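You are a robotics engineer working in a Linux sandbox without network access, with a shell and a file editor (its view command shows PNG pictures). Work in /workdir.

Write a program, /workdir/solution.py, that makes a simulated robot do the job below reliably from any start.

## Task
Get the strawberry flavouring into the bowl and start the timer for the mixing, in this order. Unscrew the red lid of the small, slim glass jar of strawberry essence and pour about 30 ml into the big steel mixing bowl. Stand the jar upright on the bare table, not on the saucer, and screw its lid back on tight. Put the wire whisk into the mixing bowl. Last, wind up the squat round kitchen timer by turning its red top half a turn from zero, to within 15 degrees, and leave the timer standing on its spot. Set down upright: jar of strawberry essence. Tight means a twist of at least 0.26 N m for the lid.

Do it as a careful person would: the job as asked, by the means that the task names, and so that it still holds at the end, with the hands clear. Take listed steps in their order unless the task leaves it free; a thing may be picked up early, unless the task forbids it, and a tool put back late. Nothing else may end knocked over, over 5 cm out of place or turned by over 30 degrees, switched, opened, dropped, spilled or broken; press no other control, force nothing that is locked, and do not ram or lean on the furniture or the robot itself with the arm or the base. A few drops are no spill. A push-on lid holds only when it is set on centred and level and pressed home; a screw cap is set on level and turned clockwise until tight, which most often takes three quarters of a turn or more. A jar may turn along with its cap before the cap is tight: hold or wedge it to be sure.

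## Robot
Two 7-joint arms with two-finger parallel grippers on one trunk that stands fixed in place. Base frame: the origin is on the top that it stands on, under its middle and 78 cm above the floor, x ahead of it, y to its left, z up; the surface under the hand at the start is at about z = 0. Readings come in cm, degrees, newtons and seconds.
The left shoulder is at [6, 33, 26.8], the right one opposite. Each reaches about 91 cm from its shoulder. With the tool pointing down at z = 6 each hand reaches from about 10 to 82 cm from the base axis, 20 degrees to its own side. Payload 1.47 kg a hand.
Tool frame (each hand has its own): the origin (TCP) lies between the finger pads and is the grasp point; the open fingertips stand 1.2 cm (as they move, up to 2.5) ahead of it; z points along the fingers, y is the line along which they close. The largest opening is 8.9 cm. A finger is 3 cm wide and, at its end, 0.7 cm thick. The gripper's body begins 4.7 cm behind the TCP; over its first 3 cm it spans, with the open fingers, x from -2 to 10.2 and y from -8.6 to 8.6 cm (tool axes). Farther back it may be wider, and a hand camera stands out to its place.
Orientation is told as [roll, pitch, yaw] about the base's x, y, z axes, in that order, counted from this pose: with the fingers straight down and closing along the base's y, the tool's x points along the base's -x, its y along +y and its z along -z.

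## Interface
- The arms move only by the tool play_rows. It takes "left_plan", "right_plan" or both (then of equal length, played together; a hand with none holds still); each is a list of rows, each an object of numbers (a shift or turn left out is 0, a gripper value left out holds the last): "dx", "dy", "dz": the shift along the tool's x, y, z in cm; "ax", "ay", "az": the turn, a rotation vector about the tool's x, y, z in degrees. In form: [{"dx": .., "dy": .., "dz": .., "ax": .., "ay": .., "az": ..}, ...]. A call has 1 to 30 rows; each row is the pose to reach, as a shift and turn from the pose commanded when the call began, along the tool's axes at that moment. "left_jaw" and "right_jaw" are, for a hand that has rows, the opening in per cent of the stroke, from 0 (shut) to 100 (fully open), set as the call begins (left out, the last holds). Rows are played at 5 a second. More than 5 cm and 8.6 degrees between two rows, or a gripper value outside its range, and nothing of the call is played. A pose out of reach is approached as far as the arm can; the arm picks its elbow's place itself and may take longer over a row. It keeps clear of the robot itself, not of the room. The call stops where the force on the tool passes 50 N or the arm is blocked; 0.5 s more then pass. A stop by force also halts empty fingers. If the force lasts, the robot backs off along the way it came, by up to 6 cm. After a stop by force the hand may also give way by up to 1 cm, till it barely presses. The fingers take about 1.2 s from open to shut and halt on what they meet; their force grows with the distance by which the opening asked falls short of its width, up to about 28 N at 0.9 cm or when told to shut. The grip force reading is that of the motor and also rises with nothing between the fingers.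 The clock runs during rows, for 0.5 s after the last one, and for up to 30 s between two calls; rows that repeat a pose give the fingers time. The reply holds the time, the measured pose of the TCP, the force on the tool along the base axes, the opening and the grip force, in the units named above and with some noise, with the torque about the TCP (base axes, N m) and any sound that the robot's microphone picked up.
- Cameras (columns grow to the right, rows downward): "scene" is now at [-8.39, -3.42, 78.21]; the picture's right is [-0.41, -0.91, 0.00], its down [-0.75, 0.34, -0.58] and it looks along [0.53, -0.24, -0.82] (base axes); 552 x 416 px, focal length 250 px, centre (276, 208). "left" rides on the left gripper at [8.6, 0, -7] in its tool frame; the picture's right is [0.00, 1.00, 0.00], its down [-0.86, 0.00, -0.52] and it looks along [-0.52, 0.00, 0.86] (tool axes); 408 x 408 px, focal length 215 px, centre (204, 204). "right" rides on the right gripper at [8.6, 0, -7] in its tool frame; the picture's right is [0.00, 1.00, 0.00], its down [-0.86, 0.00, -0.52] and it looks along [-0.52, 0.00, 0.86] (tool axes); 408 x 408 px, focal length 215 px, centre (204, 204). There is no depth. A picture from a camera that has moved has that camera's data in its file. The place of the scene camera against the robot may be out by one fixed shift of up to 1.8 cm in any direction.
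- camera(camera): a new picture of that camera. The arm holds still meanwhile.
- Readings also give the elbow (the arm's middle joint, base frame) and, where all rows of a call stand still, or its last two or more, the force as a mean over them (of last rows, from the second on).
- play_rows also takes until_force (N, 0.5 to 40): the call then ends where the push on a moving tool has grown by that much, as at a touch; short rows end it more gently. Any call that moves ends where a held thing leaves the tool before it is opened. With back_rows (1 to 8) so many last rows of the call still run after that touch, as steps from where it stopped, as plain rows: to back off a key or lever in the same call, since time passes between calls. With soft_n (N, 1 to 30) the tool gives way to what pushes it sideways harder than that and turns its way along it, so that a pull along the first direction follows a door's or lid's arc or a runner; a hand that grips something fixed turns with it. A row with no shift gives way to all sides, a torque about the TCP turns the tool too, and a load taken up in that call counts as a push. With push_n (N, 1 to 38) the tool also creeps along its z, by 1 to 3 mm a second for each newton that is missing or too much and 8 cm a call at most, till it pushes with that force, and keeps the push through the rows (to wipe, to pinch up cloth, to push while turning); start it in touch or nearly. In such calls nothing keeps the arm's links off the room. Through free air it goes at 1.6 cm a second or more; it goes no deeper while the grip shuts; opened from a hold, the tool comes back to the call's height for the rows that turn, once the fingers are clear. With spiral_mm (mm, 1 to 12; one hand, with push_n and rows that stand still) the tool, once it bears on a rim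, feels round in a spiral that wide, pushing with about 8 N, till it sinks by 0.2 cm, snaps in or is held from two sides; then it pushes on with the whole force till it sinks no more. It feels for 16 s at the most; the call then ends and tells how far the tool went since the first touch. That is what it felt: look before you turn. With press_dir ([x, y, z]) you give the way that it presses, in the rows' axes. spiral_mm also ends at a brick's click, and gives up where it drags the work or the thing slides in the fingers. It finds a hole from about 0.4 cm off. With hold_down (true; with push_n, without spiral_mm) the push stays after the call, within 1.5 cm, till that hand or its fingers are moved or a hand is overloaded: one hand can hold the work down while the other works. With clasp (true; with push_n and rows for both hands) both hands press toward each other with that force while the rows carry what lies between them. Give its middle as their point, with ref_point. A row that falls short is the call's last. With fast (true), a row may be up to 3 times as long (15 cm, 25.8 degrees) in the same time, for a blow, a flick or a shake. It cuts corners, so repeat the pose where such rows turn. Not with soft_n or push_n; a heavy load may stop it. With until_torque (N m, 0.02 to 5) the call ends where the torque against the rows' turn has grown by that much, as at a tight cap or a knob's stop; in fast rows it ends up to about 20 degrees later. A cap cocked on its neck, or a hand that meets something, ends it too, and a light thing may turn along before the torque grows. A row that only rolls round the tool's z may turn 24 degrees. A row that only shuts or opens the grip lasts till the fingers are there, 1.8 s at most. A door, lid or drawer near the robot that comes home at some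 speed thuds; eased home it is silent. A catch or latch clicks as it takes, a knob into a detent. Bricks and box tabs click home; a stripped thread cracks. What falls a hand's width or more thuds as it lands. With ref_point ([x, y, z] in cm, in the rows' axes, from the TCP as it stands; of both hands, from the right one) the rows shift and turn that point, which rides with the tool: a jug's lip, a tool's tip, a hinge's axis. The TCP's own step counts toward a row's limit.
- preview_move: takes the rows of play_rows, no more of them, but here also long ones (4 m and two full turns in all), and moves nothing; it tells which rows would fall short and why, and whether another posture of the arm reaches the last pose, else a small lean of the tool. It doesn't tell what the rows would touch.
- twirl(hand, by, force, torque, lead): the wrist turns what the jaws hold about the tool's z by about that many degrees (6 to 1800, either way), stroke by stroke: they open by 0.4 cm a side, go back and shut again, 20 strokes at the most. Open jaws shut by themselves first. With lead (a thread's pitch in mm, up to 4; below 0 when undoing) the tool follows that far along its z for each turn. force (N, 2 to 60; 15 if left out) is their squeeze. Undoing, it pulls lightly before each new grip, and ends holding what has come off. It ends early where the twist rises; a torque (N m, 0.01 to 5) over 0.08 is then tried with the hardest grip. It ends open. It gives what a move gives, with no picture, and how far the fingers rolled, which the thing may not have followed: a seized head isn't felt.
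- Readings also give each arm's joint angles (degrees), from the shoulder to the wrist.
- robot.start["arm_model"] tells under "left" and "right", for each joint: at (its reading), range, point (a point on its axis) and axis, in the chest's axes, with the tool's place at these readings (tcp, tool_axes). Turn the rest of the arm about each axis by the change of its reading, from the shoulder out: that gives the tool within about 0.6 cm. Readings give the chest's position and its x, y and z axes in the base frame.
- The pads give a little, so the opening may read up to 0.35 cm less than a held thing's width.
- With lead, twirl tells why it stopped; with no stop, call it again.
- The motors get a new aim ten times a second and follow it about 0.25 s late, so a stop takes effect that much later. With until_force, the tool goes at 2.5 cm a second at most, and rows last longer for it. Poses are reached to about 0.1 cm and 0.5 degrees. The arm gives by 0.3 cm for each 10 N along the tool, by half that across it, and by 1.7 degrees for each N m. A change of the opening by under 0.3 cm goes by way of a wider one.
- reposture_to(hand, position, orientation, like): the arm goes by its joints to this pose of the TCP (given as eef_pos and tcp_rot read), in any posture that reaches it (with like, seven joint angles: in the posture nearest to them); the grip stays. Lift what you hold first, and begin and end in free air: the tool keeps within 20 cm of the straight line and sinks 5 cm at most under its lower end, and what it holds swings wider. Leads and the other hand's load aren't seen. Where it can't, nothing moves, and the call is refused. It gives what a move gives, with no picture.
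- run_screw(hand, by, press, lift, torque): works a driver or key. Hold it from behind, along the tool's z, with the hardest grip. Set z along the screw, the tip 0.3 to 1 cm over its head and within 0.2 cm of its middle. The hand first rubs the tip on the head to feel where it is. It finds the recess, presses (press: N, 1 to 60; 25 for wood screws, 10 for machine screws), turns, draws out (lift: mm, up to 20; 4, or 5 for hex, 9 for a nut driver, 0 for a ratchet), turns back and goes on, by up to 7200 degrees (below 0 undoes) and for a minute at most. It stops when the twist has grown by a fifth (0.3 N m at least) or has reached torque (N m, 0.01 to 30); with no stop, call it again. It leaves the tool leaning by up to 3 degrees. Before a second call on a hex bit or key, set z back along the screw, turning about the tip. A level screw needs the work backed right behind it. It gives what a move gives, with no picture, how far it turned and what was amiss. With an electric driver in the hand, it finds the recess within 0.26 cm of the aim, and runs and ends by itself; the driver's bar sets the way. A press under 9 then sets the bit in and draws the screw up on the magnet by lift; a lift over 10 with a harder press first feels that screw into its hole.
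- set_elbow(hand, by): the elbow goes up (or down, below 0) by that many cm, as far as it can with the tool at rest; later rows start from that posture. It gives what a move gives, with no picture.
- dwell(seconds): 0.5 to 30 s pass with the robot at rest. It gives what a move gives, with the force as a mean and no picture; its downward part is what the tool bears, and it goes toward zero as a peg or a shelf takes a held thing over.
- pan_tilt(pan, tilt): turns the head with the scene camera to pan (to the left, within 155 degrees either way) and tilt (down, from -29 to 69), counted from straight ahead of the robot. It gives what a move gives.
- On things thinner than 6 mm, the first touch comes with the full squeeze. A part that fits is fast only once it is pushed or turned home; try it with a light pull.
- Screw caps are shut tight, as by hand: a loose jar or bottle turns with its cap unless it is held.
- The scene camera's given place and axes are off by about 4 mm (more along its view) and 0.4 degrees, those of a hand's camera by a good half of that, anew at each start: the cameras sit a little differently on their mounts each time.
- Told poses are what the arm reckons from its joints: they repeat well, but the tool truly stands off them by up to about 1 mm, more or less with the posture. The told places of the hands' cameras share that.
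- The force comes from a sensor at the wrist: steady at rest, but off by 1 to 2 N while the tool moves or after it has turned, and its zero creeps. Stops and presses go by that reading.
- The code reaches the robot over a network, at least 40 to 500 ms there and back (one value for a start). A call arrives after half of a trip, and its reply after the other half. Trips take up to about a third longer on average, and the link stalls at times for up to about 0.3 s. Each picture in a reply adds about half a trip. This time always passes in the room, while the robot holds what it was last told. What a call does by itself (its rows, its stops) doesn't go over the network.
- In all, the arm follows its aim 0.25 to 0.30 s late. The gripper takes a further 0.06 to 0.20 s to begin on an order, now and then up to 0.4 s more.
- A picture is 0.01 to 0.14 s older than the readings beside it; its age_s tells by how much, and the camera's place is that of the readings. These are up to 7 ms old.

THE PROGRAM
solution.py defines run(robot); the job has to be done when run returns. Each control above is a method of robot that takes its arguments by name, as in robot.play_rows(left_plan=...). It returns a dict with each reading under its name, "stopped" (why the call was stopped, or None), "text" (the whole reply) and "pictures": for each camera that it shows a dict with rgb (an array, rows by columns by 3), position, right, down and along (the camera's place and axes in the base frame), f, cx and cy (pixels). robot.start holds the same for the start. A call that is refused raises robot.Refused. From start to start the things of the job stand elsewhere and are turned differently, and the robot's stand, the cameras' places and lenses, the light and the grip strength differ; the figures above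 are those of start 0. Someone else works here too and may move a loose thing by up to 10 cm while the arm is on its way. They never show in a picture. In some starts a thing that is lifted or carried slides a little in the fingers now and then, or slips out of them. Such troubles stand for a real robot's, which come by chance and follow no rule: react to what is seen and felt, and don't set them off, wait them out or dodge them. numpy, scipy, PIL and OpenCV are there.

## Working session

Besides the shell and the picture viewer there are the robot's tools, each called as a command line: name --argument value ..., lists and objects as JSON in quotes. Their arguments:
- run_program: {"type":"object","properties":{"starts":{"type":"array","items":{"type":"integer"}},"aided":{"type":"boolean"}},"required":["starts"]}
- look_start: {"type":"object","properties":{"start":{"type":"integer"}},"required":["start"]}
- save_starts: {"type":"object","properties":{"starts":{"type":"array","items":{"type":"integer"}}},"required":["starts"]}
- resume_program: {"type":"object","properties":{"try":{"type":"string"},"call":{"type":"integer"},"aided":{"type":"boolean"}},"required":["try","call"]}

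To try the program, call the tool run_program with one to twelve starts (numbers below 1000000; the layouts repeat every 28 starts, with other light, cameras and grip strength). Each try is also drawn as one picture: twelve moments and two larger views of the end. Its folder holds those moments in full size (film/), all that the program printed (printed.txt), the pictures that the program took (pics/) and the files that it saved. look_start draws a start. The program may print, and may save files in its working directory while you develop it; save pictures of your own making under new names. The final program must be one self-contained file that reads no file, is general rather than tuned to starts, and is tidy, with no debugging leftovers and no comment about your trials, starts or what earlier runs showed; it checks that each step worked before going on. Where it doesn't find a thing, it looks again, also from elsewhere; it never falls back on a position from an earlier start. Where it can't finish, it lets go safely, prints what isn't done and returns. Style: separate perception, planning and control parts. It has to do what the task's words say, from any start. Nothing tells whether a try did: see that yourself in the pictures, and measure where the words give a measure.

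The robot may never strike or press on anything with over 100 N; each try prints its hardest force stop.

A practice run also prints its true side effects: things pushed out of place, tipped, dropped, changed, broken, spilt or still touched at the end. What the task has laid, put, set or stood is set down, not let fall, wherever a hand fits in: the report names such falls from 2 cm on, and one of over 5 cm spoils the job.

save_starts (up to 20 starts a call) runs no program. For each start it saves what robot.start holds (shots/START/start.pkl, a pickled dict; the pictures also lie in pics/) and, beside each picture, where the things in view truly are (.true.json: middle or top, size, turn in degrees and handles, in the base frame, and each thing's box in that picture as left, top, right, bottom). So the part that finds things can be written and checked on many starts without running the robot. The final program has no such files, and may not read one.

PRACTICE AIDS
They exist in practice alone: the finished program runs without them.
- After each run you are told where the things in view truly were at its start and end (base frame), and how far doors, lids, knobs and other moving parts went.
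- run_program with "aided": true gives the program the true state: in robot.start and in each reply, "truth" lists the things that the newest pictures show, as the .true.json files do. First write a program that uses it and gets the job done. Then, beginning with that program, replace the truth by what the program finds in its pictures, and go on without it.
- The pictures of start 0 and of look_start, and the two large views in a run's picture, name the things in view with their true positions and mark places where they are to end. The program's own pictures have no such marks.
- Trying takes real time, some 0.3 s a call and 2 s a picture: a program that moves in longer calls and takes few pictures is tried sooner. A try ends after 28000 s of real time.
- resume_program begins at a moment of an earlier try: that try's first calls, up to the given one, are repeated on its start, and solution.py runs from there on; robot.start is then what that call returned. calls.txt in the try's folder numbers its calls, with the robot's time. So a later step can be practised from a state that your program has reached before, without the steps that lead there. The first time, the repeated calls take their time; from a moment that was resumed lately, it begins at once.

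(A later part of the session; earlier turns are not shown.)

```bash
cd /workdir; cat dev/src/50_plan.py dev/src/60_arm.py
```

```text
# ---------------------------------------------------------------- planning

TRAVEL_HEIGHT, HOVER_HEIGHT = 34.0, 21.0
LID_OPENING, TIMER_OPENING, JAR_OPENING, LYING_OPENING, WHISK_OPENING = 5.2, 7.6, 7.2, 6.4, 3.3
LID_GRIP, TIMER_GRIP = 0.9, 0.1             # the TCP's height over the top that it grips
HOLD_HEIGHT, HOLD_DIP, HOLD_DEPTH, HOLD_BACK = 5.0, 12.0, 0.8, 3.0
POUR_TILT, POUR_HEIGHT = 84.5, 18.5         # at this tilt the slim jar gives off 30 ml and stops by itself
JAR_LIFT, LID_LIFT = 17.5, 4.5
CARRY_HEIGHT, WHISK_SLOPE = 24.0, 33.0
PARKED = np.array([75.0, -52, -46, 115, -36, 104, 32])  # an idle arm: high on its own side, elbow and shoulder out

Roll = namedtuple("Roll", "first last posture")         # yaws of a hand that points down; first to last is clockwise
Hold = namedtuple("Hold", "spot bearing posture")
RaisePlan = namedtuple("RaisePlan", "hand lean posture stand")
WhiskPlan = namedtuple("WhiskPlan", "hand dip posture bearing")


def doorway(linkage, pose):
    """The pose at travelling height from which a low pose is entered."""
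    p = at(pose.p, max(pose.p[2], TRAVEL_HEIGHT))
    wrist = p - 25 * pose.R[:, 2] - linkage.shoulder
    excess = math.hypot(wrist[0], wrist[1]) - math.sqrt(max(62.0 ** 2 - wrist[2] ** 2, 0.0))
    return Pose(p - heading(azimuth(wrist)) * max(excess, 0.0), pose.R)


def strayed(planned, pose):
    """Whether a pose is too far from the one that a plan was made for."""
    return gap(planned.p, pose.p) > 3.0 or norm(rotvec(planned.R.T @ pose.R)) > 15


def parked_balls(linkage):
    """A parked arm, with the margin that the robot keeps round it."""
    return linkage.balls(PARKED, FULL_OPENING) + [0, 0, 0, 2.2]


def room(balls, posts, bodies):
    """The smallest gap from balls to the posts and to other balls."""
    return min(post_gap(balls, posts), ball_gap(balls, bodies))


def plan_roll(linkage, point, opening, posts, bodies, spans, need=1.0):
    """The first of the spans through which a hand that points down at this point can roll freely, or None."""
    outward = azimuth(point - linkage.shoulder) + 180
    postures = linkage.postures(Pose(point, downward(outward)))
    ladder = [Pose(at(point, z), downward(outward)) for z in np.linspace(point[2], HOVER_HEIGHT, 3)]
    track = linkage.follow(ladder, postures[0]) if postures else None
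    if track is None:
        return None
    rolls = np.arange(linkage.low[6] + 15, linkage.high[6] - 15, 5.0)
    gaps = np.array([min(room(linkage.balls(np.r_[q[:6], roll], opening), posts, bodies) for q in track)
                     for roll in rolls])
    for span in spans:
        n = span // 5
        worst = np.array([gaps[i:i + n + 1].min() for i in range(len(rolls) - n)])
        middles = rolls[:len(worst)] + span / 2
        i = np.argmax(np.minimum(worst, 3.5) - 0.002 * np.abs(middles))
        if worst[i] >= need:
            yaw = outward + linkage.sense * (middles[i] - track[0][6])
            note("roll", point, span, yaw, float(worst[i]))  # DEV
            return Roll(yaw + span / 2, yaw - span / 2, np.r_[track[-1][:6], middles[i] + linkage.sense * span / 2])
    return None


def holding_pose(spot, bearing, back=0.0):
    """The hand round the body of a jar that stands on this spot, or drawn back from there."""
    R = sideways(bearing, HOLD_DIP)
    return Pose(at(spot, HOLD_HEIGHT) - HOLD_DEPTH * R[:, 2] - back * heading(bearing), R)


def holding_room(spot, bearing, posts):
    hand = hand_balls(JAR_OPENING)
    return min(post_gap(placed(hand, holding_pose(spot, bearing, back)), posts) for back in (0, HOLD_BACK))


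def carrying_way(start, end, posts):
    """Places of the jar's foot on the straight way between two spots, just above whatever is under it."""
    way = np.linspace(at(start, 0), at(end, 0), 2 + int(gap(start, end)))
    near = norm(way[:, None, :2] - posts[:, :2], axis=-1) < posts[:, 2] + JAR_RADIUS + 2.5
    return way + UP * (1.2 + (near * posts[:, 3]).max(axis=1, keepdims=True))


def holding_choices(table, holder, turner, bearings):
    """Spots and bearings for holding the jar with room round the hand, the best first."""
    posts, spots = table.obstacles("jar"), sheet((14, 56, -34, 16), 0.0, 1.5).reshape(-1, 3)
    spots = spots[within(spots, TABLE, [(table.timer, 11), (table.saucer, 11.5), (table.bowl, BOWL_RADIUS + 6),
                                        (table.whisk[0], 12), (turner.shoulder, 24)])]
    known, choices = table.posts("jar"), []
    for spot in spots:
        if post_gap(np.array([[*spot, JAR_RADIUS]]), posts) < 2.5:
            continue
        nearby = posts[norm(posts[:, :2] - spot[:2], axis=1) < 40 + posts[:, 2]]
        cost = (0.04 * gap(spot, table.jar) + 0.25 * carrying_way(table.jar, spot, known)[:, 2].max()
                + 0.15 * max(0, 31 - gap(spot, turner.shoulder)) + 0.3 * max(0, 14 - gap(spot, table.timer)))
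        for bearing in bearings:
            if 28 < gap(spot - 25 * heading(bearing), holder.shoulder) < 57:
                free = holding_room(spot, bearing, nearby)
                if free > 0.8:
                    choices.append((cost - min(free, 3.5), spot, bearing))
    return [choice[1:] for choice in sorted(choices, key=lambda choice: choice[0])]


def descent(linkage, entry, waypoints, opening, posts, bodies):
    """The posture at the entry and the arm's balls at the end of a way that it has room for, or None."""
    for posture in linkage.postures(entry)[:1]:
        track = linkage.follow(between(entry, waypoints, 6, 10), posture)
        balls = linkage.balls(track[-1], opening) if track else None
        if track and room(balls, posts, bodies) > 0.8:
            return posture, balls
    return None


def holds(table, holder, turner, bearings):
    """The ways for an arm to hold the jar from the side on a bare spot, each with the balls of that arm."""
    posts = table.obstacles("jar")
    for spot, bearing in holding_choices(table, holder, turner, bearings)[:150]:
        back = holding_pose(spot, bearing, HOLD_BACK)
        way = descent(holder, shifted(back, HOVER_HEIGHT * UP), [back, holding_pose(spot, bearing)],
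                      2 * JAR_RADIUS, posts, trunk_balls())
        if way:
            yield Hold(spot, bearing, way[0]), way[1]


def plan_hold(table, holder, turner):
    """A bare spot on which one hand can hold the jar from the side while the other works its lid from above."""
    best, span = None, 0
    for rank, (hold, balls) in enumerate(holds(table, holder, turner, range(-180, -89, 10))):
        roll = plan_lid_roll(table, "jar", turner, balls, at(hold.spot, CAPPED_HEIGHT))
        if roll and roll.first - roll.last > span:
            best, span = hold, roll.first - roll.last
        if span >= (50 if rank < 20 else 30):
            break
    if best: note("hold", best.spot, best.bearing, rank, span, float(holding_room(*best[:2], table.obstacles("jar"))))  # DEV
    return best


def lying_grasp(toppled, lean):
    """The hand from above on the body of the lying jar, placed on it as a hand that holds it upright."""
    middle, bearing = toppled
    R = sideways(bearing, 90 + lean)
    return Pose(middle + (HOLD_HEIGHT - CAPPED_HEIGHT / 2) * heading(bearing) - HOLD_DEPTH * R[:, 2], R)


def plan_raise(table, linkages):
    """Which hand picks up the toppled jar, with what lean, and where it stands it; or None."""
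    for lean in (HOLD_DIP, HOLD_DIP - 8):
        grasp = lying_grasp(table.toppled, lean)
        for hand, other in (HANDS, HANDS[::-1]):
            bodies = np.vstack([parked_balls(linkages[other]), trunk_balls()])
            way = descent(linkages[hand], Pose(at(grasp.p, HOVER_HEIGHT), grasp.R), [grasp], LYING_OPENING,
                          table.posts("jar", "saucer"), bodies)
            stand = way and next(holds(table, linkages[hand], linkages[other], range(-180, 180, 20)), None)
            if stand:
                return RaisePlan(hand, lean, way[0], stand[0])
    return None


def plan_lid_roll(table, name, linkage, other_arm, top=None):
    """The roll for a hand on the lid, be that on the jar or laid aside; or None."""
    point = (getattr(table, name) if top is None else top) + LID_GRIP * UP
    spans = (90, 75, 65, 55, 45, 35) if name == "jar" else (270, 180, 120, 90, 60, 35)
    posts = table.obstacles(name, "saucer" if table.floor(point) else name)
    return plan_roll(linkage, point, LID_OPENING, posts, np.vstack([other_arm, trunk_balls()]), spans)


def sweeping(start, first, end, last):
    """Poses of a hand that points down as it goes from place to place and from yaw to yaw."""
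    return [Pose(place, downward(yaw)) for place, yaw in zip(np.linspace(start, end, 5), np.linspace(first, last, 5))]


def plan_lid_spot(table, linkage, start, joints, other_arm):
    """The way to above a spot for the lid, on the empty saucer or else on the bare table; or None."""
    posts, bodies = table.obstacles(), np.vstack([other_arm, trunk_balls()])
    spots = sheet((12, 52, -36, 6), 0.0, 3.0).reshape(-1, 3)
    spots = [spot for spot in spots[within(spots, TABLE, [(linkage.shoulder, 23), (table.jar, 10)])]
             if post_gap(np.array([[*spot, LID_RADIUS]]), posts) > 3.5]
    first = linkage.yaw(start, joints)
    for spot in [table.saucer] + sorted(spots, key=partial(gap, start.p))[:30]:
        roll = plan_lid_roll(table, "lid", linkage, other_arm, at(spot, table.floor(spot) + LID_HEIGHT))
        if roll:
            last = np.clip(first, roll.last + 15, roll.first - 15)
            way = sweeping(start.p, first, at(spot, start.p[2]), last)
            track = linkage.follow(between(start, way, 4, 10), joints)
            if track and min(ball_gap(linkage.balls(q, LID_OPENING), bodies) for q in track) > 0.8:
                return way
    return None


def watching_pose(linkage, bowl):
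    """The right hand beside and above the bowl, where its camera sees the rim and the floor."""
    return doorway(linkage, Pose(at(bowl, 38) + [-6, -20, 0], downward(75)))


def pouring_poses(bowl, bearing, tilts):
    """The holding hand as it tips the jar to its left, with the lip over the bowl and the foot above its rim."""
    upright = holding_pose(np.zeros(3), bearing)
    left = heading(bearing + 90)
    lip = JAR_HEIGHT * UP + MOUTH_RADIUS * left - upright.p
    poses = []
    for tilt in tilts:
        tip = turn(-tilt * heading(bearing))
        target = at(bowl, POUR_HEIGHT + max(0.0, 14 * math.cos(math.radians(tilt)) - 4)) - 2 * left
        poses.append(Pose(target - tip @ lip, tip @ upright.R))
    return poses


def plan_pour(table, linkage, start, joints, other_arm):
    """The bearing of the hand for pouring: one that its joints allow, with the wrist on the near side; or None."""
    posts, bodies, choices = table.obstacles("jar", "bowl"), np.vstack([other_arm, trunk_balls()]), []
    for bearing in range(-120, -29, 5):
        track = linkage.follow(between(start, pouring_poses(table.bowl, bearing, (0, 35, 70, POUR_TILT + 3)), 6, 15),
                               joints)
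        if track is not None:
            bend = min(q[5] for q in track)
            free = min(room(linkage.balls(q, 2 * JAR_RADIUS), posts, bodies) for q in track)
            if free > 2 and bend > 20:
                swing = max(-70 - bearing, 0.1 * (bearing + 70))
                choices.append((max(0, 50 - bend) + swing + 5 * max(0, 5 - free), bearing))
    note("pour", sorted(choices)[:2])  # DEV
    return min(choices)[1] if choices else None


def whisk_grasp(whisk, dip):
    """The hand on the rear half of the handle, its fingertips just clear of the table."""
    middle, axis = whisk
    R, lean = sideways(azimuth(axis), dip), math.radians(90 - dip)
    height = 0.3 + finger_reach(2 * HANDLE_RADIUS) * math.cos(lean) + 1.5 * math.sin(lean)
    handle = middle - 1.6 * axis
    return Pose(handle - R[:, 2] * (height - handle[2]) / math.cos(lean), R)


def freer_side(pose, posts):
    """The unit vector to that side of the hand where it has more room."""
    hand, across = hand_balls(WHISK_OPENING), pose.R[:, 1]
    return max((across, -across), key=lambda side: post_gap(placed(hand, shifted(pose, 4 * side - 3 * UP)), posts))


def whisk_route(whisk, dip, bowl, bearing):
    """The hand's way with the whisk: off the table, over the bowl, head down, and onto the bowl's floor and rim."""
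    grasp, (middle, axis) = whisk_grasp(whisk, dip), whisk
    drawn = shifted(grasp, 3 * UP - 4 * heading(azimuth(axis)))
    R = sideways(bearing, dip + WHISK_PITCH + WHISK_SLOPE)
    head = R @ grasp.R.T @ (middle + (WHISK_TIP - HEAD_RADIUS) * axis - grasp.p)
    resting = Pose(at(bowl, BOWL_FLOOR + HEAD_RADIUS) + 4.0 * heading(bearing) - head, R)
    over = at(resting.p, CARRY_HEIGHT)
    raised = Pose(at(drawn.p - 3 * heading(azimuth(axis)), CARRY_HEIGHT), drawn.R)
    return [drawn, raised, Pose(over, sideways(bearing, dip)), Pose(over, R), resting]


def whisk_in_bowl(bowl, bearing):
    axis = tilted(bearing, WHISK_SLOPE)
    return at(bowl, BOWL_FLOOR + HEAD_RADIUS) + 4.0 * heading(bearing) - (WHISK_TIP - HEAD_RADIUS) * axis, axis


def whisk_cost(table, linkage, dip, posture, bearing, bodies):
    """How awkward it is to take the whisk to the bowl in this way, or None where it cannot be done."""
    grasp = whisk_grasp(table.whisk, dip)
    path = between(Pose(at(grasp.p, HOVER_HEIGHT), grasp.R),
                   [grasp] + whisk_route(table.whisk, dip, table.bowl, bearing), 9, 20)
    track = linkage.follow(path, posture)
    if track is None or min(q[5] for q in track) < 12:
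        return None
    posts = table.posts("whisk", "bowl", "saucer")
    free = min(room(linkage.balls(q, WHISK_OPENING), posts, bodies) for q in track)
    stretch = max(norm(pose.p - 25 * pose.R[:, 2] - linkage.shoulder) for pose in path)
    handle = min(gap(ball, table.timer) for ball in whisk_balls(*whisk_in_bowl(table.bowl, bearing)))
    if free < 1.5:
        return None
    return (2 * max(0, stretch - 57) + 3 * max(0, 15 - handle) + 3 * max(0, 4 - free) + 0.1 * (90 - dip)
            + 0.03 * abs(wrap(bearing - azimuth(table.whisk[1]))))


def plan_whisk(table, linkages):
    """Which hand takes the whisk, how steeply, and which way its head will point in the bowl; or None."""
    choices = []
    for hand, other in (HANDS, HANDS[::-1]):
        linkage, bodies = linkages[hand], np.vstack([parked_balls(linkages[other]), trunk_balls()])
        toward = azimuth(table.bowl - linkage.shoulder)
        for dip in (75, 65, 55, 47):
            grasp = whisk_grasp(table.whisk, dip)
            for posture in linkage.postures(Pose(at(grasp.p, HOVER_HEIGHT), grasp.R))[:1]:
                for bearing in toward + np.arange(-50, 51, 25):
                    cost = whisk_cost(table, linkage, dip, posture, bearing, bodies)
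                    if cost is not None:
                        choices.append((cost, WhiskPlan(hand, dip, posture, bearing)))
    note("whisk plans", len(choices), min([c[0] for c in choices] + [99.0]))  # DEV
    return min(choices, key=lambda choice: choice[0])[1] if choices else None


def plan_timer(table, linkages):
    """The hand and the roll that wind the timer in the fewest strokes, or None."""
    point, posts = table.timer + TIMER_GRIP * UP, table.posts("timer")
    order = sorted((HANDS, HANDS[::-1]), key=lambda pair: abs(gap(point, linkages[pair[0]].shoulder) - 38))
    for span, need in ((185, 2.0), (95, 2.0), (65, 1.5), (50, 1.0), (35, 0.3), (25, 0.3), (25, -1.2)):
        for hand, other in order:
            bodies = np.vstack([parked_balls(linkages[other]), trunk_balls()])
            roll = plan_roll(linkages[hand], point, TIMER_OPENING, posts, bodies, [span], need)
            if roll and gap(point, linkages[hand].shoulder) > 23:
                return hand, roll
    return None

# ---------------------------------------------------------------- control: arms


class Arm:
    """One arm. Poses are absolute; aim is the pose that was last commanded, load the width of what is held."""

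    def __init__(self, rig, hand):
        self.rig, self.hand = rig, hand
        self.linkage = Linkage(rig.robot.start, hand)
        self.aim, self.load = self.pose, 0.0

    @property
    def other(self):
        return next(arm for arm in self.rig.arms.values() if arm is not self)

    @property
    def pose(self):
        return pose_in(self.rig.reading, self.hand)

    @property
    def joints(self):
        return np.array(self.rig.reading[self.hand + "_joint angles"], float)

    @property
    def yaw(self):
        return self.linkage.yaw(self.pose, self.joints)

    @property
    def opening(self):
        return self.rig.reading[self.hand + "_gripper_width"]

    @property
    def force(self):
        """The force on the tool, as a mean where the call gives one."""
        reading = self.rig.reading
        return np.array(reading.get(self.hand + "_mean force") or reading[self.hand + "_wrist_force"], float)

    @property
    def twist(self):
        """Counter-clockwise torque on the tool about the vertical."""
        return self.rig.reading[self.hand + "_moment"][2]

    def balls(self):
        return self.linkage.balls(self.joints, self.opening)

    def off(self, pose):
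        """How far the tool is from a pose, in cm and degrees."""
        now = self.pose
        return norm(now.p - pose.p), norm(rotvec(now.R.T @ pose.R))

    def play(self, poses, opening=None, **options):
        """Plays the poses as rows and tells why they were stopped, or None."""
        options = {name: value for name, value in options.items() if value is not None}
        hand, other = hand_balls(self.opening), self.other.balls()
        if min(ball_gap(placed(hand, pose), other) for pose in poses) < -0.5:
            return "the other arm is in the way"
        if opening is not None:
            self.load = 0.0
            options[self.hand + "_jaw"] = min(100.0, 100.0 * opening / FULL_OPENING)
        for first in range(0, len(poses), 30):
            part, (p, R) = poses[first:first + 30], self.aim
            rows = [dict(zip(("dx", "dy", "dz", "ax", "ay", "az"),
                             np.r_[R.T @ (pose.p - p), rotvec(R.T @ pose.R)].tolist())) for pose in part]
            stopped = self.rig.call("play_rows", **{self.hand + "_plan": rows}, **options)
            if self.opening < self.load / 2 or self.load and "left the tool" in (stopped or ""):
                self.set_fingers(self.load + 1.2)
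                raise Slipped(f"the {self.hand} hand lost what it held")
            if stopped:
                return stopped
            self.aim = part[-1]
            distance, angle = self.off(self.aim)
            if distance > 1.2 or angle > 4:
                self.aim = self.pose
                return f"{distance:.1f} cm and {angle:.0f} degrees short"
        return None

    def attempt(self, *waypoints, step=3.0, angle=7.0, rest=0, **options):
        poses = between(self.aim, waypoints, step, angle)
        return self.play(poses + poses[-1:] * rest, **options)

    def move(self, *waypoints, **options):
        stopped = self.attempt(*waypoints, **options)
        if stopped:
            raise Trouble(f"the {self.hand} hand did not get to its place ({stopped})")

    def swivel(self, yaw, point):
        """Rolls the open hand, which points down, to a yaw, and then sets it at the point."""
        by = yaw - self.linkage.yaw(self.aim, self.joints)
        spins = np.linspace(0, by, 1 + math.ceil(abs(by) / 20))
        poses = [Pose(self.aim.p, self.aim.R @ turn(-spin * UP)) for spin in spins]
        stopped = self.play(poses[1:] + between(poses[-1], [Pose(point, downward(yaw))] * 2, 2, 7))
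        if stopped:
            raise Trouble(f"the {self.hand} hand could not roll ({stopped})")

    def press(self, force):
        """Bears down with this force on what the fingers hold, and gives way to the sides."""
        slack = self.force
        for _ in range(4):
            excess = self.force - slack - force * UP
            if norm(excess) > 1.5:
                self.move(shifted(self.aim, np.clip(excess * (0.025, 0.025, 0.04), -0.4, 0.4)), rest=2)

    def feel_down(self, depth, force=3.0):
        """Sinks by up to depth cm and tells whether it touched."""
        return self.attempt(shifted(self.aim, -depth * UP), step=0.2, until_force=force) is not None

    def feel_round(self, width):
        """Presses what the hand holds into a fit that is up to width cm off."""
        self.play([self.aim] * 2, push_n=8, spiral_mm=10 * width)
        self.aim = self.pose

    def set_fingers(self, opening):
        self.play([self.aim], opening=opening)

    def grip(self, width):
        """Shuts the fingers and tells whether a thing of this width is between them."""
        self.set_fingers(0.0)
        self.load = width if self.holds(width) else 0.0
        return self.holds(width)

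    def holds(self, width):
        return width - 0.45 < self.opening < width + 0.3

    def hover(self):
        """Goes straight up, clear of the things."""
        if self.aim.p[2] < HOVER_HEIGHT - 0.5:
            self.move(Pose(at(self.aim.p, HOVER_HEIGHT), self.aim.R))

    def rise(self):
        """Goes up to the travelling height, drawing in where the reach asks for it."""
        self.hover()
        if self.aim.p[2] < TRAVEL_HEIGHT - 2:
            self.move(doorway(self.linkage, self.aim), step=4.0)

    def fly(self, pose, posture=None, opening=FULL_OPENING):
        """Takes the hand over everything on the table to a pose above it. With no opening, the grip stays."""
        entry = doorway(self.linkage, pose)
        if posture is None:
            posture = next(iter(self.linkage.postures(entry)), None)
        if posture is None:
            raise Trouble(f"the {self.hand} arm cannot reach {np.round(pose.p)}")
        self.rise()
        like = self.linkage.solve(entry, posture)
        self.reposture(entry, posture if like is None else like)
        self.move(pose, step=4.0, rest=1, opening=opening)

    def reposture(self, pose, like):
        angles = Rotation.from_matrix(pose.R @ FINGERS_DOWN).as_euler("xyz", degrees=True)
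        stopped = self.rig.call("reposture_to", hand=self.hand, position=pose.p.tolist(),
                                orientation=angles.tolist(), like=like.tolist())
        self.aim = self.pose
        if stopped:
            raise Trouble(f"the {self.hand} arm was stopped on its way ({stopped})")

    def let_go(self):
        """Sets down what the hand still holds, opens the fingers and rises."""
        if self.load:
            self.feel_down(self.aim.p[2])
        self.set_fingers(self.opening + 3)
        self.rise()

    def park(self):
        if np.abs(self.joints - PARKED).max() > 10:
            self.rise()
            self.reposture(self.linkage.forward(PARKED)[0], PARKED)

    def look(self):
        """The view from this hand. The other arm is left in it, as it may be behind what is looked at."""
        return self.rig.look(self.hand, [self])


class Rig:
    """The robot with its newest reading."""

    def __init__(self, robot):
        self.robot, self.reading = robot, robot.start
        self.arms = {hand: Arm(self, hand) for hand in HANDS}

    def call(self, name, **arguments):
        try:
            self.reading = getattr(self.robot, name)(**arguments)
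        except self.robot.Refused as refusal:
            raise Trouble(f"{name} was refused ({refusal})") from refusal
        if self.reading["stopped"]:
            for arm in self.arms.values():
                arm.aim = arm.pose
        return self.reading["stopped"]

    def look(self, camera, hiding=None):
        picture = self.robot.camera(camera=camera)["pictures"][camera]
        return View(picture, np.vstack([arm.balls() for arm in hiding or self.arms.values()]))
```

```bash
cd /workdir; sed -n 1,330p dev/src/70_job.py
```

```text
# ---------------------------------------------------------------- control: the job

STATIONS = [                          # where the hands look from
    {"left": ((22, 20, 38), downward(0)), "right": ((22, -20, 38), downward(0))},
    {"left": ((52, 14, 38), sideways(-10, 82)), "right": ((54, -18, 38), sideways(10, 82))},
    {"left": ((58, 20, 38), sideways(0, 68)), "right": ((44, -24, 38), sideways(50, 80))},
    {"left": ((36, 16, 38), downward(90)), "right": ((36, -16, 38), downward(-90))},
]
RINGS = {"jar": LID_RINGS, "lid": LID_RINGS, "timer": TIMER_RINGS}
ATTEMPTS = 7
SNUG, TIGHT_ENOUGH, TIGHT = 0.16, 0.3, 0.42     # twists on the lid
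WINDING, WINDING_PUSH = 182.5, 12.0             # the push keeps the timer's base from turning along


def lower_jar(arm, hold):
    """Takes the held jar to its spot and sinks until it stands, however far it may have slid."""
    pose = holding_pose(hold.spot, hold.bearing)
    arm.move(shifted(pose, JAR_LIFT * UP), shifted(pose, 6 * UP), step=2, angle=4, rest=2)
    if not arm.feel_down(8.0):
        raise Trouble("the jar did not meet the table")
    note("stood", arm.pose.p - pose.p)  # DEV


def release_jar(arm, hold):
    """Opens the holding hand, and draws it back from the jar and up."""
    back = holding_pose(hold.spot, hold.bearing, HOLD_BACK)
    arm.set_fingers(JAR_OPENING)
    arm.move(Pose(at(back.p, arm.aim.p[2]), back.R), step=1.0)
    arm.move(shifted(back, HOVER_HEIGHT * UP))


class Job:
    """The left hand holds the jar and pours, the right one turns the lid; either takes the whisk and the timer."""

    def __init__(self, robot):
        self.rig, self.table = Rig(robot), Table()
        self.arms = self.rig.arms
        self.holder, self.turner = self.arms["left"], self.arms["right"]
        self.linkages = {hand: arm.linkage for hand, arm in self.arms.items()}
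        self.hold = self.roll = self.neck = None

    def insist(self, name, step):
        """Repeats a step that gives nothing, or loses its thing, until it has worked."""
        for _ in range(ATTEMPTS):
            try:
                result = step()
                if result:
                    return result
            except Lost as loss:
                note("LOST", loss)  # DEV
                if not self.search(name):
                    raise Trouble(f"the {name} is not to be seen") from loss
        raise Trouble(f"{ATTEMPTS} attempts with the {name} did not work out")

    def give_up(self):
        """Sets down what the hands hold and takes them away."""
        steps = [self.turner.let_go, self.turner.park, self.holder.let_go]
        if self.holder.load and self.neck is not None and self.holder.aim.p[2] > BOWL_HEIGHT:
            steps.insert(2, partial(lower_jar, self.holder, self.hold))
        for step in steps:
            with contextlib.suppress(Trouble):
                step()

    # ------------------------------------------------ looking

    def look_from(self, station):
        """Views from the head and from the free hands, as far as these can get to the station."""
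        free = [arm for arm in self.arms.values() if not arm.load]
        for arm in free:
            place, R = station[arm.hand]
            with contextlib.suppress(Trouble):
                arm.fly(Pose(np.array(place, float), R))
        return [self.rig.look(camera) for camera in [arm.hand for arm in free] + ["scene"] * (station is STATIONS[0])]

    def survey(self):
        """Finds all things, from as many stations as it takes."""
        views = self.look_from(STATIONS[0])
        for station in STATIONS[1:]:
            views += self.look_from(station)
            if self.table.saucer is None:
                self.table.jar = None
            for name in self.table.missing():
                self.table.spot(name, views, FAR)
            if not self.table.missing():
                robot = [post(linkage.shoulder, 8, 0) for linkage in self.linkages.values()] + [post((0, 0), 6, 0)]
                self.table.clutter = find_clutter(views, np.vstack([self.table.posts(), robot]))
                return
        raise Trouble("not found: " + ", ".join(self.table.missing()))

    def search(self, name):
        """Looks all over the table for a thing that is not where it was, and tells whether it was seen."""
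        for arm in self.arms.values():
            if not arm.load:
                arm.park()
        views = self.look_from(STATIONS[0])
        for station in STATIONS[1:]:
            views += self.look_from(station)
            if name == "jar" and self.table.spot_toppled(views, FAR) or self.table.spot(name, views, FAR):
                return True
        return False

    def sight(self, arm, name):
        """The middle of a red top as the hand's camera sees it, or None."""
        view = arm.look()
        top = fit_red_top(view, getattr(self.table, name), RINGS[name])
        if top is None:
            rough = self.table.find(name, [view], getattr(self.table, name))
            if rough is not None:
                top = fit_red_top(view, at(rough, getattr(self.table, name)[2]), RINGS[name])
        return top

    def close_in(self, arm, name, roll, yaw, height, opening):
        """Lowers the open hand round a red top, and tells whether that was where the roll was planned for."""
        planned, sightings = getattr(self.table, name), {}
        above, span = at(planned, HOVER_HEIGHT), min(roll.first - roll.last, 90)
        arm.fly(Pose(above, downward(roll.first)), roll.posture, opening)
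        for share in (0, 1, 0.5):
            if len(sightings) < 2:
                arm.swivel(roll.first - share * span, above)
                if (seen := self.sight(arm, name)) is not None:
                    sightings[arm.yaw] = seen
        if len(sightings) < 2:
            raise Lost(f"the {name} is not where it was")
        top, bias = without_bias(list(sightings.values()), list(sightings))
        note("centred", name, top, bias)  # DEV
        self.table.put(name, top if norm(bias) < 1.0 else seen)
        if norm(bias) > 1.0 or gap(top, planned) > 1.5:
            return False
        arm.swivel(yaw, top + (height + 3) * UP)
        seen = self.sight(arm, name)
        if seen is not None: note("residual", float(gap(seen, top + turn(yaw * UP) @ bias)))  # DEV
        if seen is not None and gap(seen, top + turn(yaw * UP) @ bias) < 0.5:
            if not arm.attempt(Pose(top + height * UP, downward(yaw)), step=0.5, rest=2, until_force=6):
                return True
        arm.hover()
        return False

    def locate_bowl(self, *arms):
        """Finds the bowl anew from these hands and the head, and tells how far it is from its last place."""
        before = self.table.bowl
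        views = [self.rig.look(camera) for camera in [arm.hand for arm in arms] + ["scene"]]
        if not (self.table.spot("bowl", views) or self.table.spot("bowl", views, FAR) or self.search("bowl")):
            raise Trouble("the bowl is not to be seen")
        return gap(before, self.table.bowl)

    # ------------------------------------------------ holding the jar

    def find_hold(self):
        self.hold = plan_hold(self.table, self.holder.linkage, self.turner.linkage)
        if self.hold is None:
            raise Trouble("no bare spot with room to hold the jar")

    def raise_jar(self):
        """Stands the shut jar up if it has toppled, and tells whether it stands."""
        table = self.table
        if table.toppled is None:
            return True
        plan = plan_raise(table, self.linkages)
        if plan is None:
            raise Trouble("no room to pick up the toppled jar")
        note("raise", plan.hand, plan.lean, plan.stand[:2])  # DEV
        arm, planned = self.arms[plan.hand], lying_grasp(table.toppled, plan.lean)
        arm.other.park()
        arm.fly(Pose(at(planned.p, HOVER_HEIGHT), planned.R), plan.posture)
        if not table.spot_toppled([arm.look()]):
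            raise Lost("the jar does not lie where it did")
        grasp = lying_grasp(table.toppled, plan.lean)
        if strayed(planned, grasp):
            return False
        arm.move(shifted(grasp, 6 * UP), rest=3, opening=LYING_OPENING)
        arm.attempt(grasp, step=0.4, rest=1, until_force=5)
        note("lying grasp", arm.pose.p - grasp.p)  # DEV
        if arm.pose.p[2] > grasp.p[2] + 1.0 or not arm.grip(2 * JAR_RADIUS):
            arm.set_fingers(LYING_OPENING)
            arm.hover()
            return False
        arm.move(shifted(arm.aim, 6 * UP), step=1.0)
        arm.fly(shifted(holding_pose(*plan.stand[:2]), HOVER_HEIGHT * UP), plan.stand.posture, None)
        table.put("jar", plan.stand.spot)
        table.toppled = None
        lower_jar(arm, plan.stand)
        release_jar(arm, plan.stand)
        return self.jar_stands(arm)

    def jar_stands(self, arm):
        seen = self.sight(arm, "jar")
        if seen is None:
            raise Lost("the jar is not seen standing")
        self.table.put("jar", seen)
        return True

    def move_jar(self):
        """Takes the jar by its lid to a bare spot where it can be held from the side."""
        table = self.table
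        for arm in (self.turner, self.holder):
            roll = plan_lid_roll(table, "jar", arm.linkage, parked_balls(arm.other.linkage))
            if roll and gap(table.jar, arm.linkage.shoulder) > 21:
                break
        else:
            raise Trouble("no room to take the jar by its lid")
        arm.other.park()
        reached = self.close_in(arm, "jar", roll, roll.last, LID_GRIP - 0.2, LID_OPENING + 1)
        table.refresh([arm.look(), self.rig.look("scene")], "saucer", "timer", "bowl")
        if not reached:
            return False
        self.find_hold()
        carried = arm.grip(2 * LID_RADIUS)
        if carried:
            way = carrying_way(table.jar, self.hold.spot, table.posts("jar")) + (CAPPED_HEIGHT + LID_GRIP) * UP
            arm.move(*[Pose(place, arm.aim.R) for place in way], step=1.2, rest=1)
            carried = arm.feel_down(arm.aim.p[2] - CAPPED_HEIGHT + 0.2) and arm.holds(2 * LID_RADIUS)
            table.put("jar", self.hold.spot)
        arm.set_fingers(LID_OPENING + 1)
        arm.hover()
        return carried

    def hold_jar(self):
        """Takes the shut jar by its body."""
        arm, (spot, bearing, posture) = self.holder, self.hold
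        back = holding_pose(spot, bearing, HOLD_BACK)
        self.turner.park()
        arm.fly(shifted(back, HOVER_HEIGHT * UP), posture, JAR_OPENING)
        for height in (9.0, 0.0):
            stopped = arm.attempt(shifted(back, height * UP), rest=1, until_force=None if height else 8)
            seen = self.sight(arm, "jar")
            if stopped or seen is None or gap(seen, spot) > 1.2:
                break
        else:
            if self.clasp_jar():
                return True
        release_jar(arm, self.hold)
        if seen is not None:
            self.table.put("jar", seen)
        return False

    def clasp_jar(self):
        stopped = self.holder.attempt(holding_pose(self.hold.spot, self.hold.bearing), step=0.5, rest=2, until_force=8)
        return not stopped and self.holder.grip(2 * JAR_RADIUS)

    def regrip_jar(self):
        """Lets the open jar stand by itself and takes it anew, so that it is upright and at its place in the hand."""
        for _ in range(3):
            self.holder.set_fingers(JAR_OPENING)
            if not self.clasp_jar():
                raise Trouble("the open jar does not stand between the fingers")
            mouth = fit_neck(self.holder.look(), self.neck, self.hold.spot)
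            self.table.put("jar", self.hold.spot if mouth is None else mouth)
            if gap(self.table.jar, self.hold.spot) < 0.8:
                return
            self.hold = self.hold._replace(spot=at(mouth, 0.0))

    # ------------------------------------------------ the lid

    def lid_is_on(self):
        """Whether the holding hand sees the lid down over the neck. Fingers on it hide its top and foot alike."""
        view = self.holder.look()
        foot, top = (lid_share(view, self.table.jar, JAR_HEIGHT + dz) for dz in (-0.6, 0.25))
        note("lid on", foot, top)  # DEV
        return top > 0.2 and foot > 0.4 * top

    def plan_turning(self):
        self.roll = plan_lid_roll(self.table, "jar", self.turner.linkage, self.holder.balls())
        if self.roll is None:
            raise Trouble("no room to turn the lid")
        return self.roll

    def reach_lid(self):
        roll = self.plan_turning()
        return self.close_in(self.turner, "jar", roll, roll.last, LID_GRIP, LID_OPENING)

    def regrip_lid(self, point, yaw):
        arm = self.turner
        arm.set_fingers(LID_OPENING)
        arm.swivel(yaw, point)
        if not arm.grip(2 * LID_RADIUS):
            raise Trouble(f"the fingers shut to {arm.opening:.1f} cm instead of on the lid")

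    def unscrew(self):
        """Turns the lid stroke by stroke, until a light pull finds it free, and lifts it off."""
        arm, (first, last, _), point = self.turner, self.roll, self.table.jar + LID_GRIP * UP
        for turned in np.arange(first - last, 900, first - last):
            self.regrip_lid(point, last)
            stroke = rolling(point, last, first, 5, THREAD_PITCH)
            if arm.play(stroke + stroke[-1:] * 2):
                raise Trouble("the lid would not turn")
            point, slack = stroke[-1].p, arm.force[2]
            if turned > 180:
                arm.move(shifted(stroke[-1], 0.4 * UP), step=0.15, rest=3)
                note("pull", float(turned), float(arm.force[2] - slack))  # DEV
                if arm.force[2] > slack - 2.5 and not arm.attempt(shifted(stroke[-1], 2 * UP), step=0.3, until_force=8):
                    arm.move(shifted(stroke[-1], LID_LIFT * UP), step=1.0)
                    return
                arm.move(stroke[-1])
        raise Trouble("the lid does not come off")

    def lay_lid(self):
        arm = self.turner
        way = plan_lid_spot(self.table, arm.linkage, arm.aim, arm.joints, self.holder.balls())
        if way is None:
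            raise Trouble("no free spot for the lid")
        spot, R = way[-1]
        arm.move(*way, Pose(at(spot, LID_HEIGHT + LID_GRIP + 2.5), R), step=1.5, rest=1)
        arm.feel_down(3.0)
        arm.set_fingers(LID_OPENING + 1)
        self.table.put("lid", spot)

    def take_lid_off(self):
        """Unscrews the lid and lays it aside. One that has fallen is looked for when it is needed."""
        self.insist("jar", self.reach_lid)
        with contextlib.suppress(Slipped):
            self.unscrew()
            self.lay_lid()
        self.turner.hover()
        return not self.lid_is_on()

    def take_lid(self):
        """Picks the lid up, with the hand turned as nearly as it can be as it will be over the jar."""
        arm, goal = self.turner, self.plan_turning()
        if self.table.lid is None:
            raise Lost("the lid has fallen")
        roll = plan_lid_roll(self.table, "lid", arm.linkage, self.holder.balls())
        if roll is None:
            raise Trouble("no room to pick up the lid")
        if not self.close_in(arm, "lid", roll, np.clip(goal.first, roll.last, roll.first), LID_GRIP, LID_OPENING + 1):
            return False
        if arm.grip(2 * LID_RADIUS):
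            self.table.lid = None
            return True
        arm.let_go()
```

```bash
cd /workdir; sed -n 331,600p dev/src/70_job.py
```

```text
        return False

    def seat_lid(self):
        """Carries the lid to the jar and feels it down over the neck."""
        arm, seat = self.turner, self.table.jar + (LOOSE_LID + LID_GRIP) * UP
        yaw = np.clip(arm.yaw, self.roll.last, self.roll.first)
        arm.move(*sweeping(at(arm.aim.p, seat[2] + LID_LIFT), arm.yaw, seat + LID_LIFT * UP, yaw), step=1.5)
        for width in (0.4, 0.7, 1.0):
            arm.move(Pose(seat + 2.6 * UP, downward(yaw)), step=1.0, rest=2)
            arm.feel_down(3.2, 4.0)
            note("seat", arm.pose.p - seat)  # DEV
            if arm.pose.p[2] > seat[2] + 0.3:
                arm.feel_round(width)
                note("spiral", arm.pose.p - seat)  # DEV
            proud = arm.pose.p[2] - seat[2]
            if proud < 0.3 or proud < 0.8 and self.lid_is_on():
                arm.set_fingers(LID_OPENING + 1)
                return
        arm.move(Pose(seat + LID_LIFT * UP, downward(yaw)))
        self.lay_lid()

    def set_lid_on(self):
        self.insist("lid", self.take_lid)
        with contextlib.suppress(Slipped):
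            self.seat_lid()
        self.turner.hover()
        if self.lid_is_on():
            return True
        self.regrip_jar()
        return False

    def tighten(self, point):
        """Turns the snug lid on in small steps, and tells the greatest twist that it took."""
        arm, twist = self.turner, 0.0
        self.regrip_lid(point, self.roll.first)
        slack = arm.twist
        for pose in rolling(point, self.roll.first, self.roll.last, 3):
            if twist < TIGHT:
                arm.move(pose, rest=1)
                twist = max(twist, arm.twist - slack)
        note("tight", float(twist))  # DEV
        return twist

    def screw(self):
        """Screws the loose lid on, and tells whether it got tight. One that binds early is cocked."""
        arm, (first, last, _), turned = self.turner, self.roll, 0.0
        while turned < 720:
            point = self.table.jar + UP * (LID_GRIP + LOOSE_LID - THREAD_PITCH * turned / 360)
            self.regrip_lid(point, first)
            bound = arm.play(rolling(point - 0.12 * UP, first, last, 4, THREAD_PITCH), until_torque=SNUG)
            turned += max(first - arm.yaw, 20.0)
            note("screw", float(turned), bool(bound))  # DEV
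            if bound and turned < 120:
                return False
            if bound and self.tighten(point) > TIGHT_ENOUGH:
                return True
        return False

    def screw_lid_on(self):
        if not self.set_lid_on():
            return False
        self.insist("jar", self.reach_lid)
        tight = self.screw()
        self.turner.set_fingers(LID_OPENING)
        self.turner.hover()
        if not tight:
            self.insist("jar", self.take_lid_off)
        return tight

    # ------------------------------------------------ the essence

    def open_jar(self):
        self.insist("jar", lambda: self.raise_jar() and self.move_jar() and self.hold_jar())
        self.insist("jar", self.take_lid_off)
        self.neck = neck_patterns(self.holder.look(), at(self.table.jar, JAR_HEIGHT)[None])[0]

    def lift_jar(self):
        """Lifts the open jar, and tells whether its body is still in the fingers."""
        arm, raised = self.holder, shifted(holding_pose(self.hold.spot, self.hold.bearing), JAR_LIFT * UP)
        with contextlib.suppress(Slipped):
            if not arm.attempt(raised, step=1.0, rest=1) and arm.holds(2 * JAR_RADIUS):
                return True
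            arm.feel_down(JAR_LIFT + 1)
        self.regrip_jar()
        return False

    def tip_jar(self):
        """Pours, once the bowl is seen under the jar, and tells whether the essence is seen in the bowl."""
        arm, bowl = self.holder, self.table.bowl
        bearing = plan_pour(self.table, arm.linkage, arm.aim, arm.joints, self.turner.balls())
        if bearing is None:
            raise Trouble("the bowl is out of reach for pouring")
        arm.move(*pouring_poses(bowl, bearing, [0]), step=2, angle=4, rest=3)
        if self.locate_bowl(arm, self.turner) > 2.0:
            return False
        note("puddle before", puddle_share(self.rig.look("right"), self.table.bowl))  # DEV
        tilts = [*range(5, 70, 5), *np.linspace(70, POUR_TILT, 16)]
        stopped = arm.play(pouring_poses(bowl, bearing, tilts))
        if not stopped:
            self.rig.call("dwell", seconds=5.0)
        arm.move(*pouring_poses(bowl, bearing, (70, 50, 25, 0) if not stopped else [0]), step=2, angle=6, rest=10)
        share = puddle_share(self.rig.look(self.turner.hand), self.table.bowl)
        note("puddle", share)  # DEV
        return not stopped and share > 0.2

    def pour(self):
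        self.turner.fly(watching_pose(self.turner.linkage, self.table.bowl))
        self.locate_bowl(self.turner)
        self.insist("jar", self.lift_jar)
        try:
            if not any(self.tip_jar() for _ in range(3)):
                raise Trouble("no essence is seen in the bowl")
        except Slipped as slip:
            raise Trouble("the open jar fell out of the hand") from slip

    def stand_jar(self):
        table = self.table
        table.refresh([self.rig.look(camera) for camera in (self.turner.hand, "scene")], "timer")
        if holding_room(self.hold.spot, self.hold.bearing, table.posts("jar")) < 0.3:
            self.find_hold()
        with contextlib.suppress(Slipped):
            lower_jar(self.holder, self.hold)
        self.regrip_jar()

    def close_jar(self):
        self.insist("lid", self.screw_lid_on)
        self.turner.park()
        release_jar(self.holder, self.hold)
        if self.sight(self.holder, "jar") is None:
            if not self.search("jar"):
                raise Trouble("the shut jar is not to be seen")
            self.insist("jar", self.raise_jar)

    # ------------------------------------------------ the whisk

    def straddle_whisk(self, arm, dip):
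        """Lowers the fingers beside the handle. Where a neighbour stops them, they nudge the whisk away from it."""
        table = self.table
        away = freer_side(arm.aim, table.obstacles("whisk"))
        for nudge in (0.45, 0.9, 0.9, 0.0):
            if not arm.attempt(whisk_grasp(table.whisk, dip), step=0.4, rest=1, until_force=5):
                return True
            note("nudge", away, float(arm.pose.p[2]))  # DEV
            arm.move(shifted(arm.aim, nudge * away + 0.1 * UP), step=0.3, rest=1)
            table.whisk = table.whisk[0] + nudge * away, table.whisk[1]
        return False

    def take_whisk(self):
        """Grips the whisk's handle and gives the plan for it, or None."""
        table = self.table
        plan = plan_whisk(table, self.linkages)
        if plan is None:
            raise Trouble("neither hand can take the whisk to the bowl")
        note("whisk plan", plan.hand, plan.dip, float(plan.bearing))  # DEV
        arm, planned = self.arms[plan.hand], whisk_grasp(table.whisk, plan.dip)
        arm.other.park()
        arm.fly(Pose(at(planned.p, HOVER_HEIGHT), planned.R), plan.posture)
        for height in (11.0, 6.0):
            if not table.spot("whisk", [arm.look()]):
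                raise Lost("the whisk is not where it was")
            grasp = whisk_grasp(table.whisk, plan.dip)
            if strayed(planned, grasp):
                return None
            arm.move(Pose(at(grasp.p, height), grasp.R), rest=1, opening=FULL_OPENING if height > 6 else WHISK_OPENING)
        if self.straddle_whisk(arm, plan.dip) and arm.grip(2 * HANDLE_RADIUS):
            return plan
        arm.set_fingers(WHISK_OPENING)
        arm.hover()
        return None

    def carry_whisk(self):
        """Takes the whisk from the table and leaves it in the bowl, its handle on the rim."""
        table, plan = self.table, self.take_whisk()
        if plan is None:
            return False
        arm = self.arms[plan.hand]
        route = whisk_route(table.whisk, plan.dip, table.bowl, plan.bearing)
        arm.move(route[0], step=1.0)
        arm.move(*route[1:3], step=2.0, angle=4, rest=3)
        self.locate_bowl(arm)
        route = whisk_route(table.whisk, plan.dip, table.bowl, plan.bearing)
        with contextlib.suppress(Slipped):
            arm.move(*route[2:4], shifted(route[4], 4.5 * UP), step=1.5, angle=4, rest=1)
            touched = arm.feel_down(6.0, 2.0)
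            note("whisk down", touched, arm.pose.p - route[4].p)  # DEV
        arm.set_fingers(3.6)
        arm.move(shifted(arm.aim, -7 * arm.aim.R[:, 2]), step=1.0)
        arm.move(shifted(arm.aim, 6 * UP), opening=FULL_OPENING, rest=2)
        table.whisk = whisk_in_bowl(table.bowl, plan.bearing)
        return shows_whisk(arm.look(), *table.whisk) or not self.search("whisk")

    def place_whisk(self):
        self.insist("whisk", self.carry_whisk)

    # ------------------------------------------------ the timer

    def reach_timer(self):
        plan = plan_timer(self.table, self.linkages)
        if plan is None:
            raise Trouble("no room to take the timer")
        arm, roll = self.arms[plan[0]], plan[1]
        arm.other.park()
        return (arm, roll) if self.close_in(arm, "timer", roll, roll.first, TIMER_GRIP, TIMER_OPENING) else None

    def wind_timer(self):
        """Turns the top clockwise in as few strokes as there is room for, counting by the hand's measured roll."""
        arm, (first, last, _) = self.insist("timer", self.reach_timer)
        point, left = self.table.timer + TIMER_GRIP * UP, WINDING
        while left > 4:
            arm.swivel(first, point)
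            if not arm.grip(2 * TIMER_RADIUS):
                raise Trouble(f"the fingers shut to {arm.opening:.1f} cm instead of on the timer")
            start = arm.yaw
            arm.press(WINDING_PUSH)
            stroke = rolling(arm.aim.p, first, start - left / math.ceil((left - 1) / (first - last)), 7.5)
            arm.play(stroke + stroke[-1:] * 2)
            arm.move(Pose(point, arm.aim.R))
            if start - arm.yaw < 2 or not arm.holds(2 * TIMER_RADIUS):
                raise Trouble("the timer's top does not turn")
            left -= start - arm.yaw
            note("wound", float(WINDING - left))  # DEV
            arm.set_fingers(TIMER_OPENING)
        arm.hover()
        seen = self.sight(arm, "timer")
        arm.rise()
        if seen is None or gap(seen, point) > 3.0:
            raise Trouble("the timer is not seen standing on its spot")


def run(robot):
    job = Job(robot)
    steps = [("find the things", job.survey), ("unscrew the lid", job.open_jar), ("pour the essence", job.pour),
             ("stand the jar", job.stand_jar), ("screw the lid on", job.close_jar),
             ("put the whisk into the bowl", job.place_whisk), ("wind the timer", job.wind_timer)]
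    for done, (_, step) in enumerate(steps):
        try:
            note("STEP", _)  # DEV
            step()
        except Trouble as trouble:
            note("TROUBLE", trouble)  # DEV
            job.give_up()
            print(f"Stopped: {trouble}. Not done: " + "; ".join(name for name, _ in steps[done:]) + ".")
            return
```

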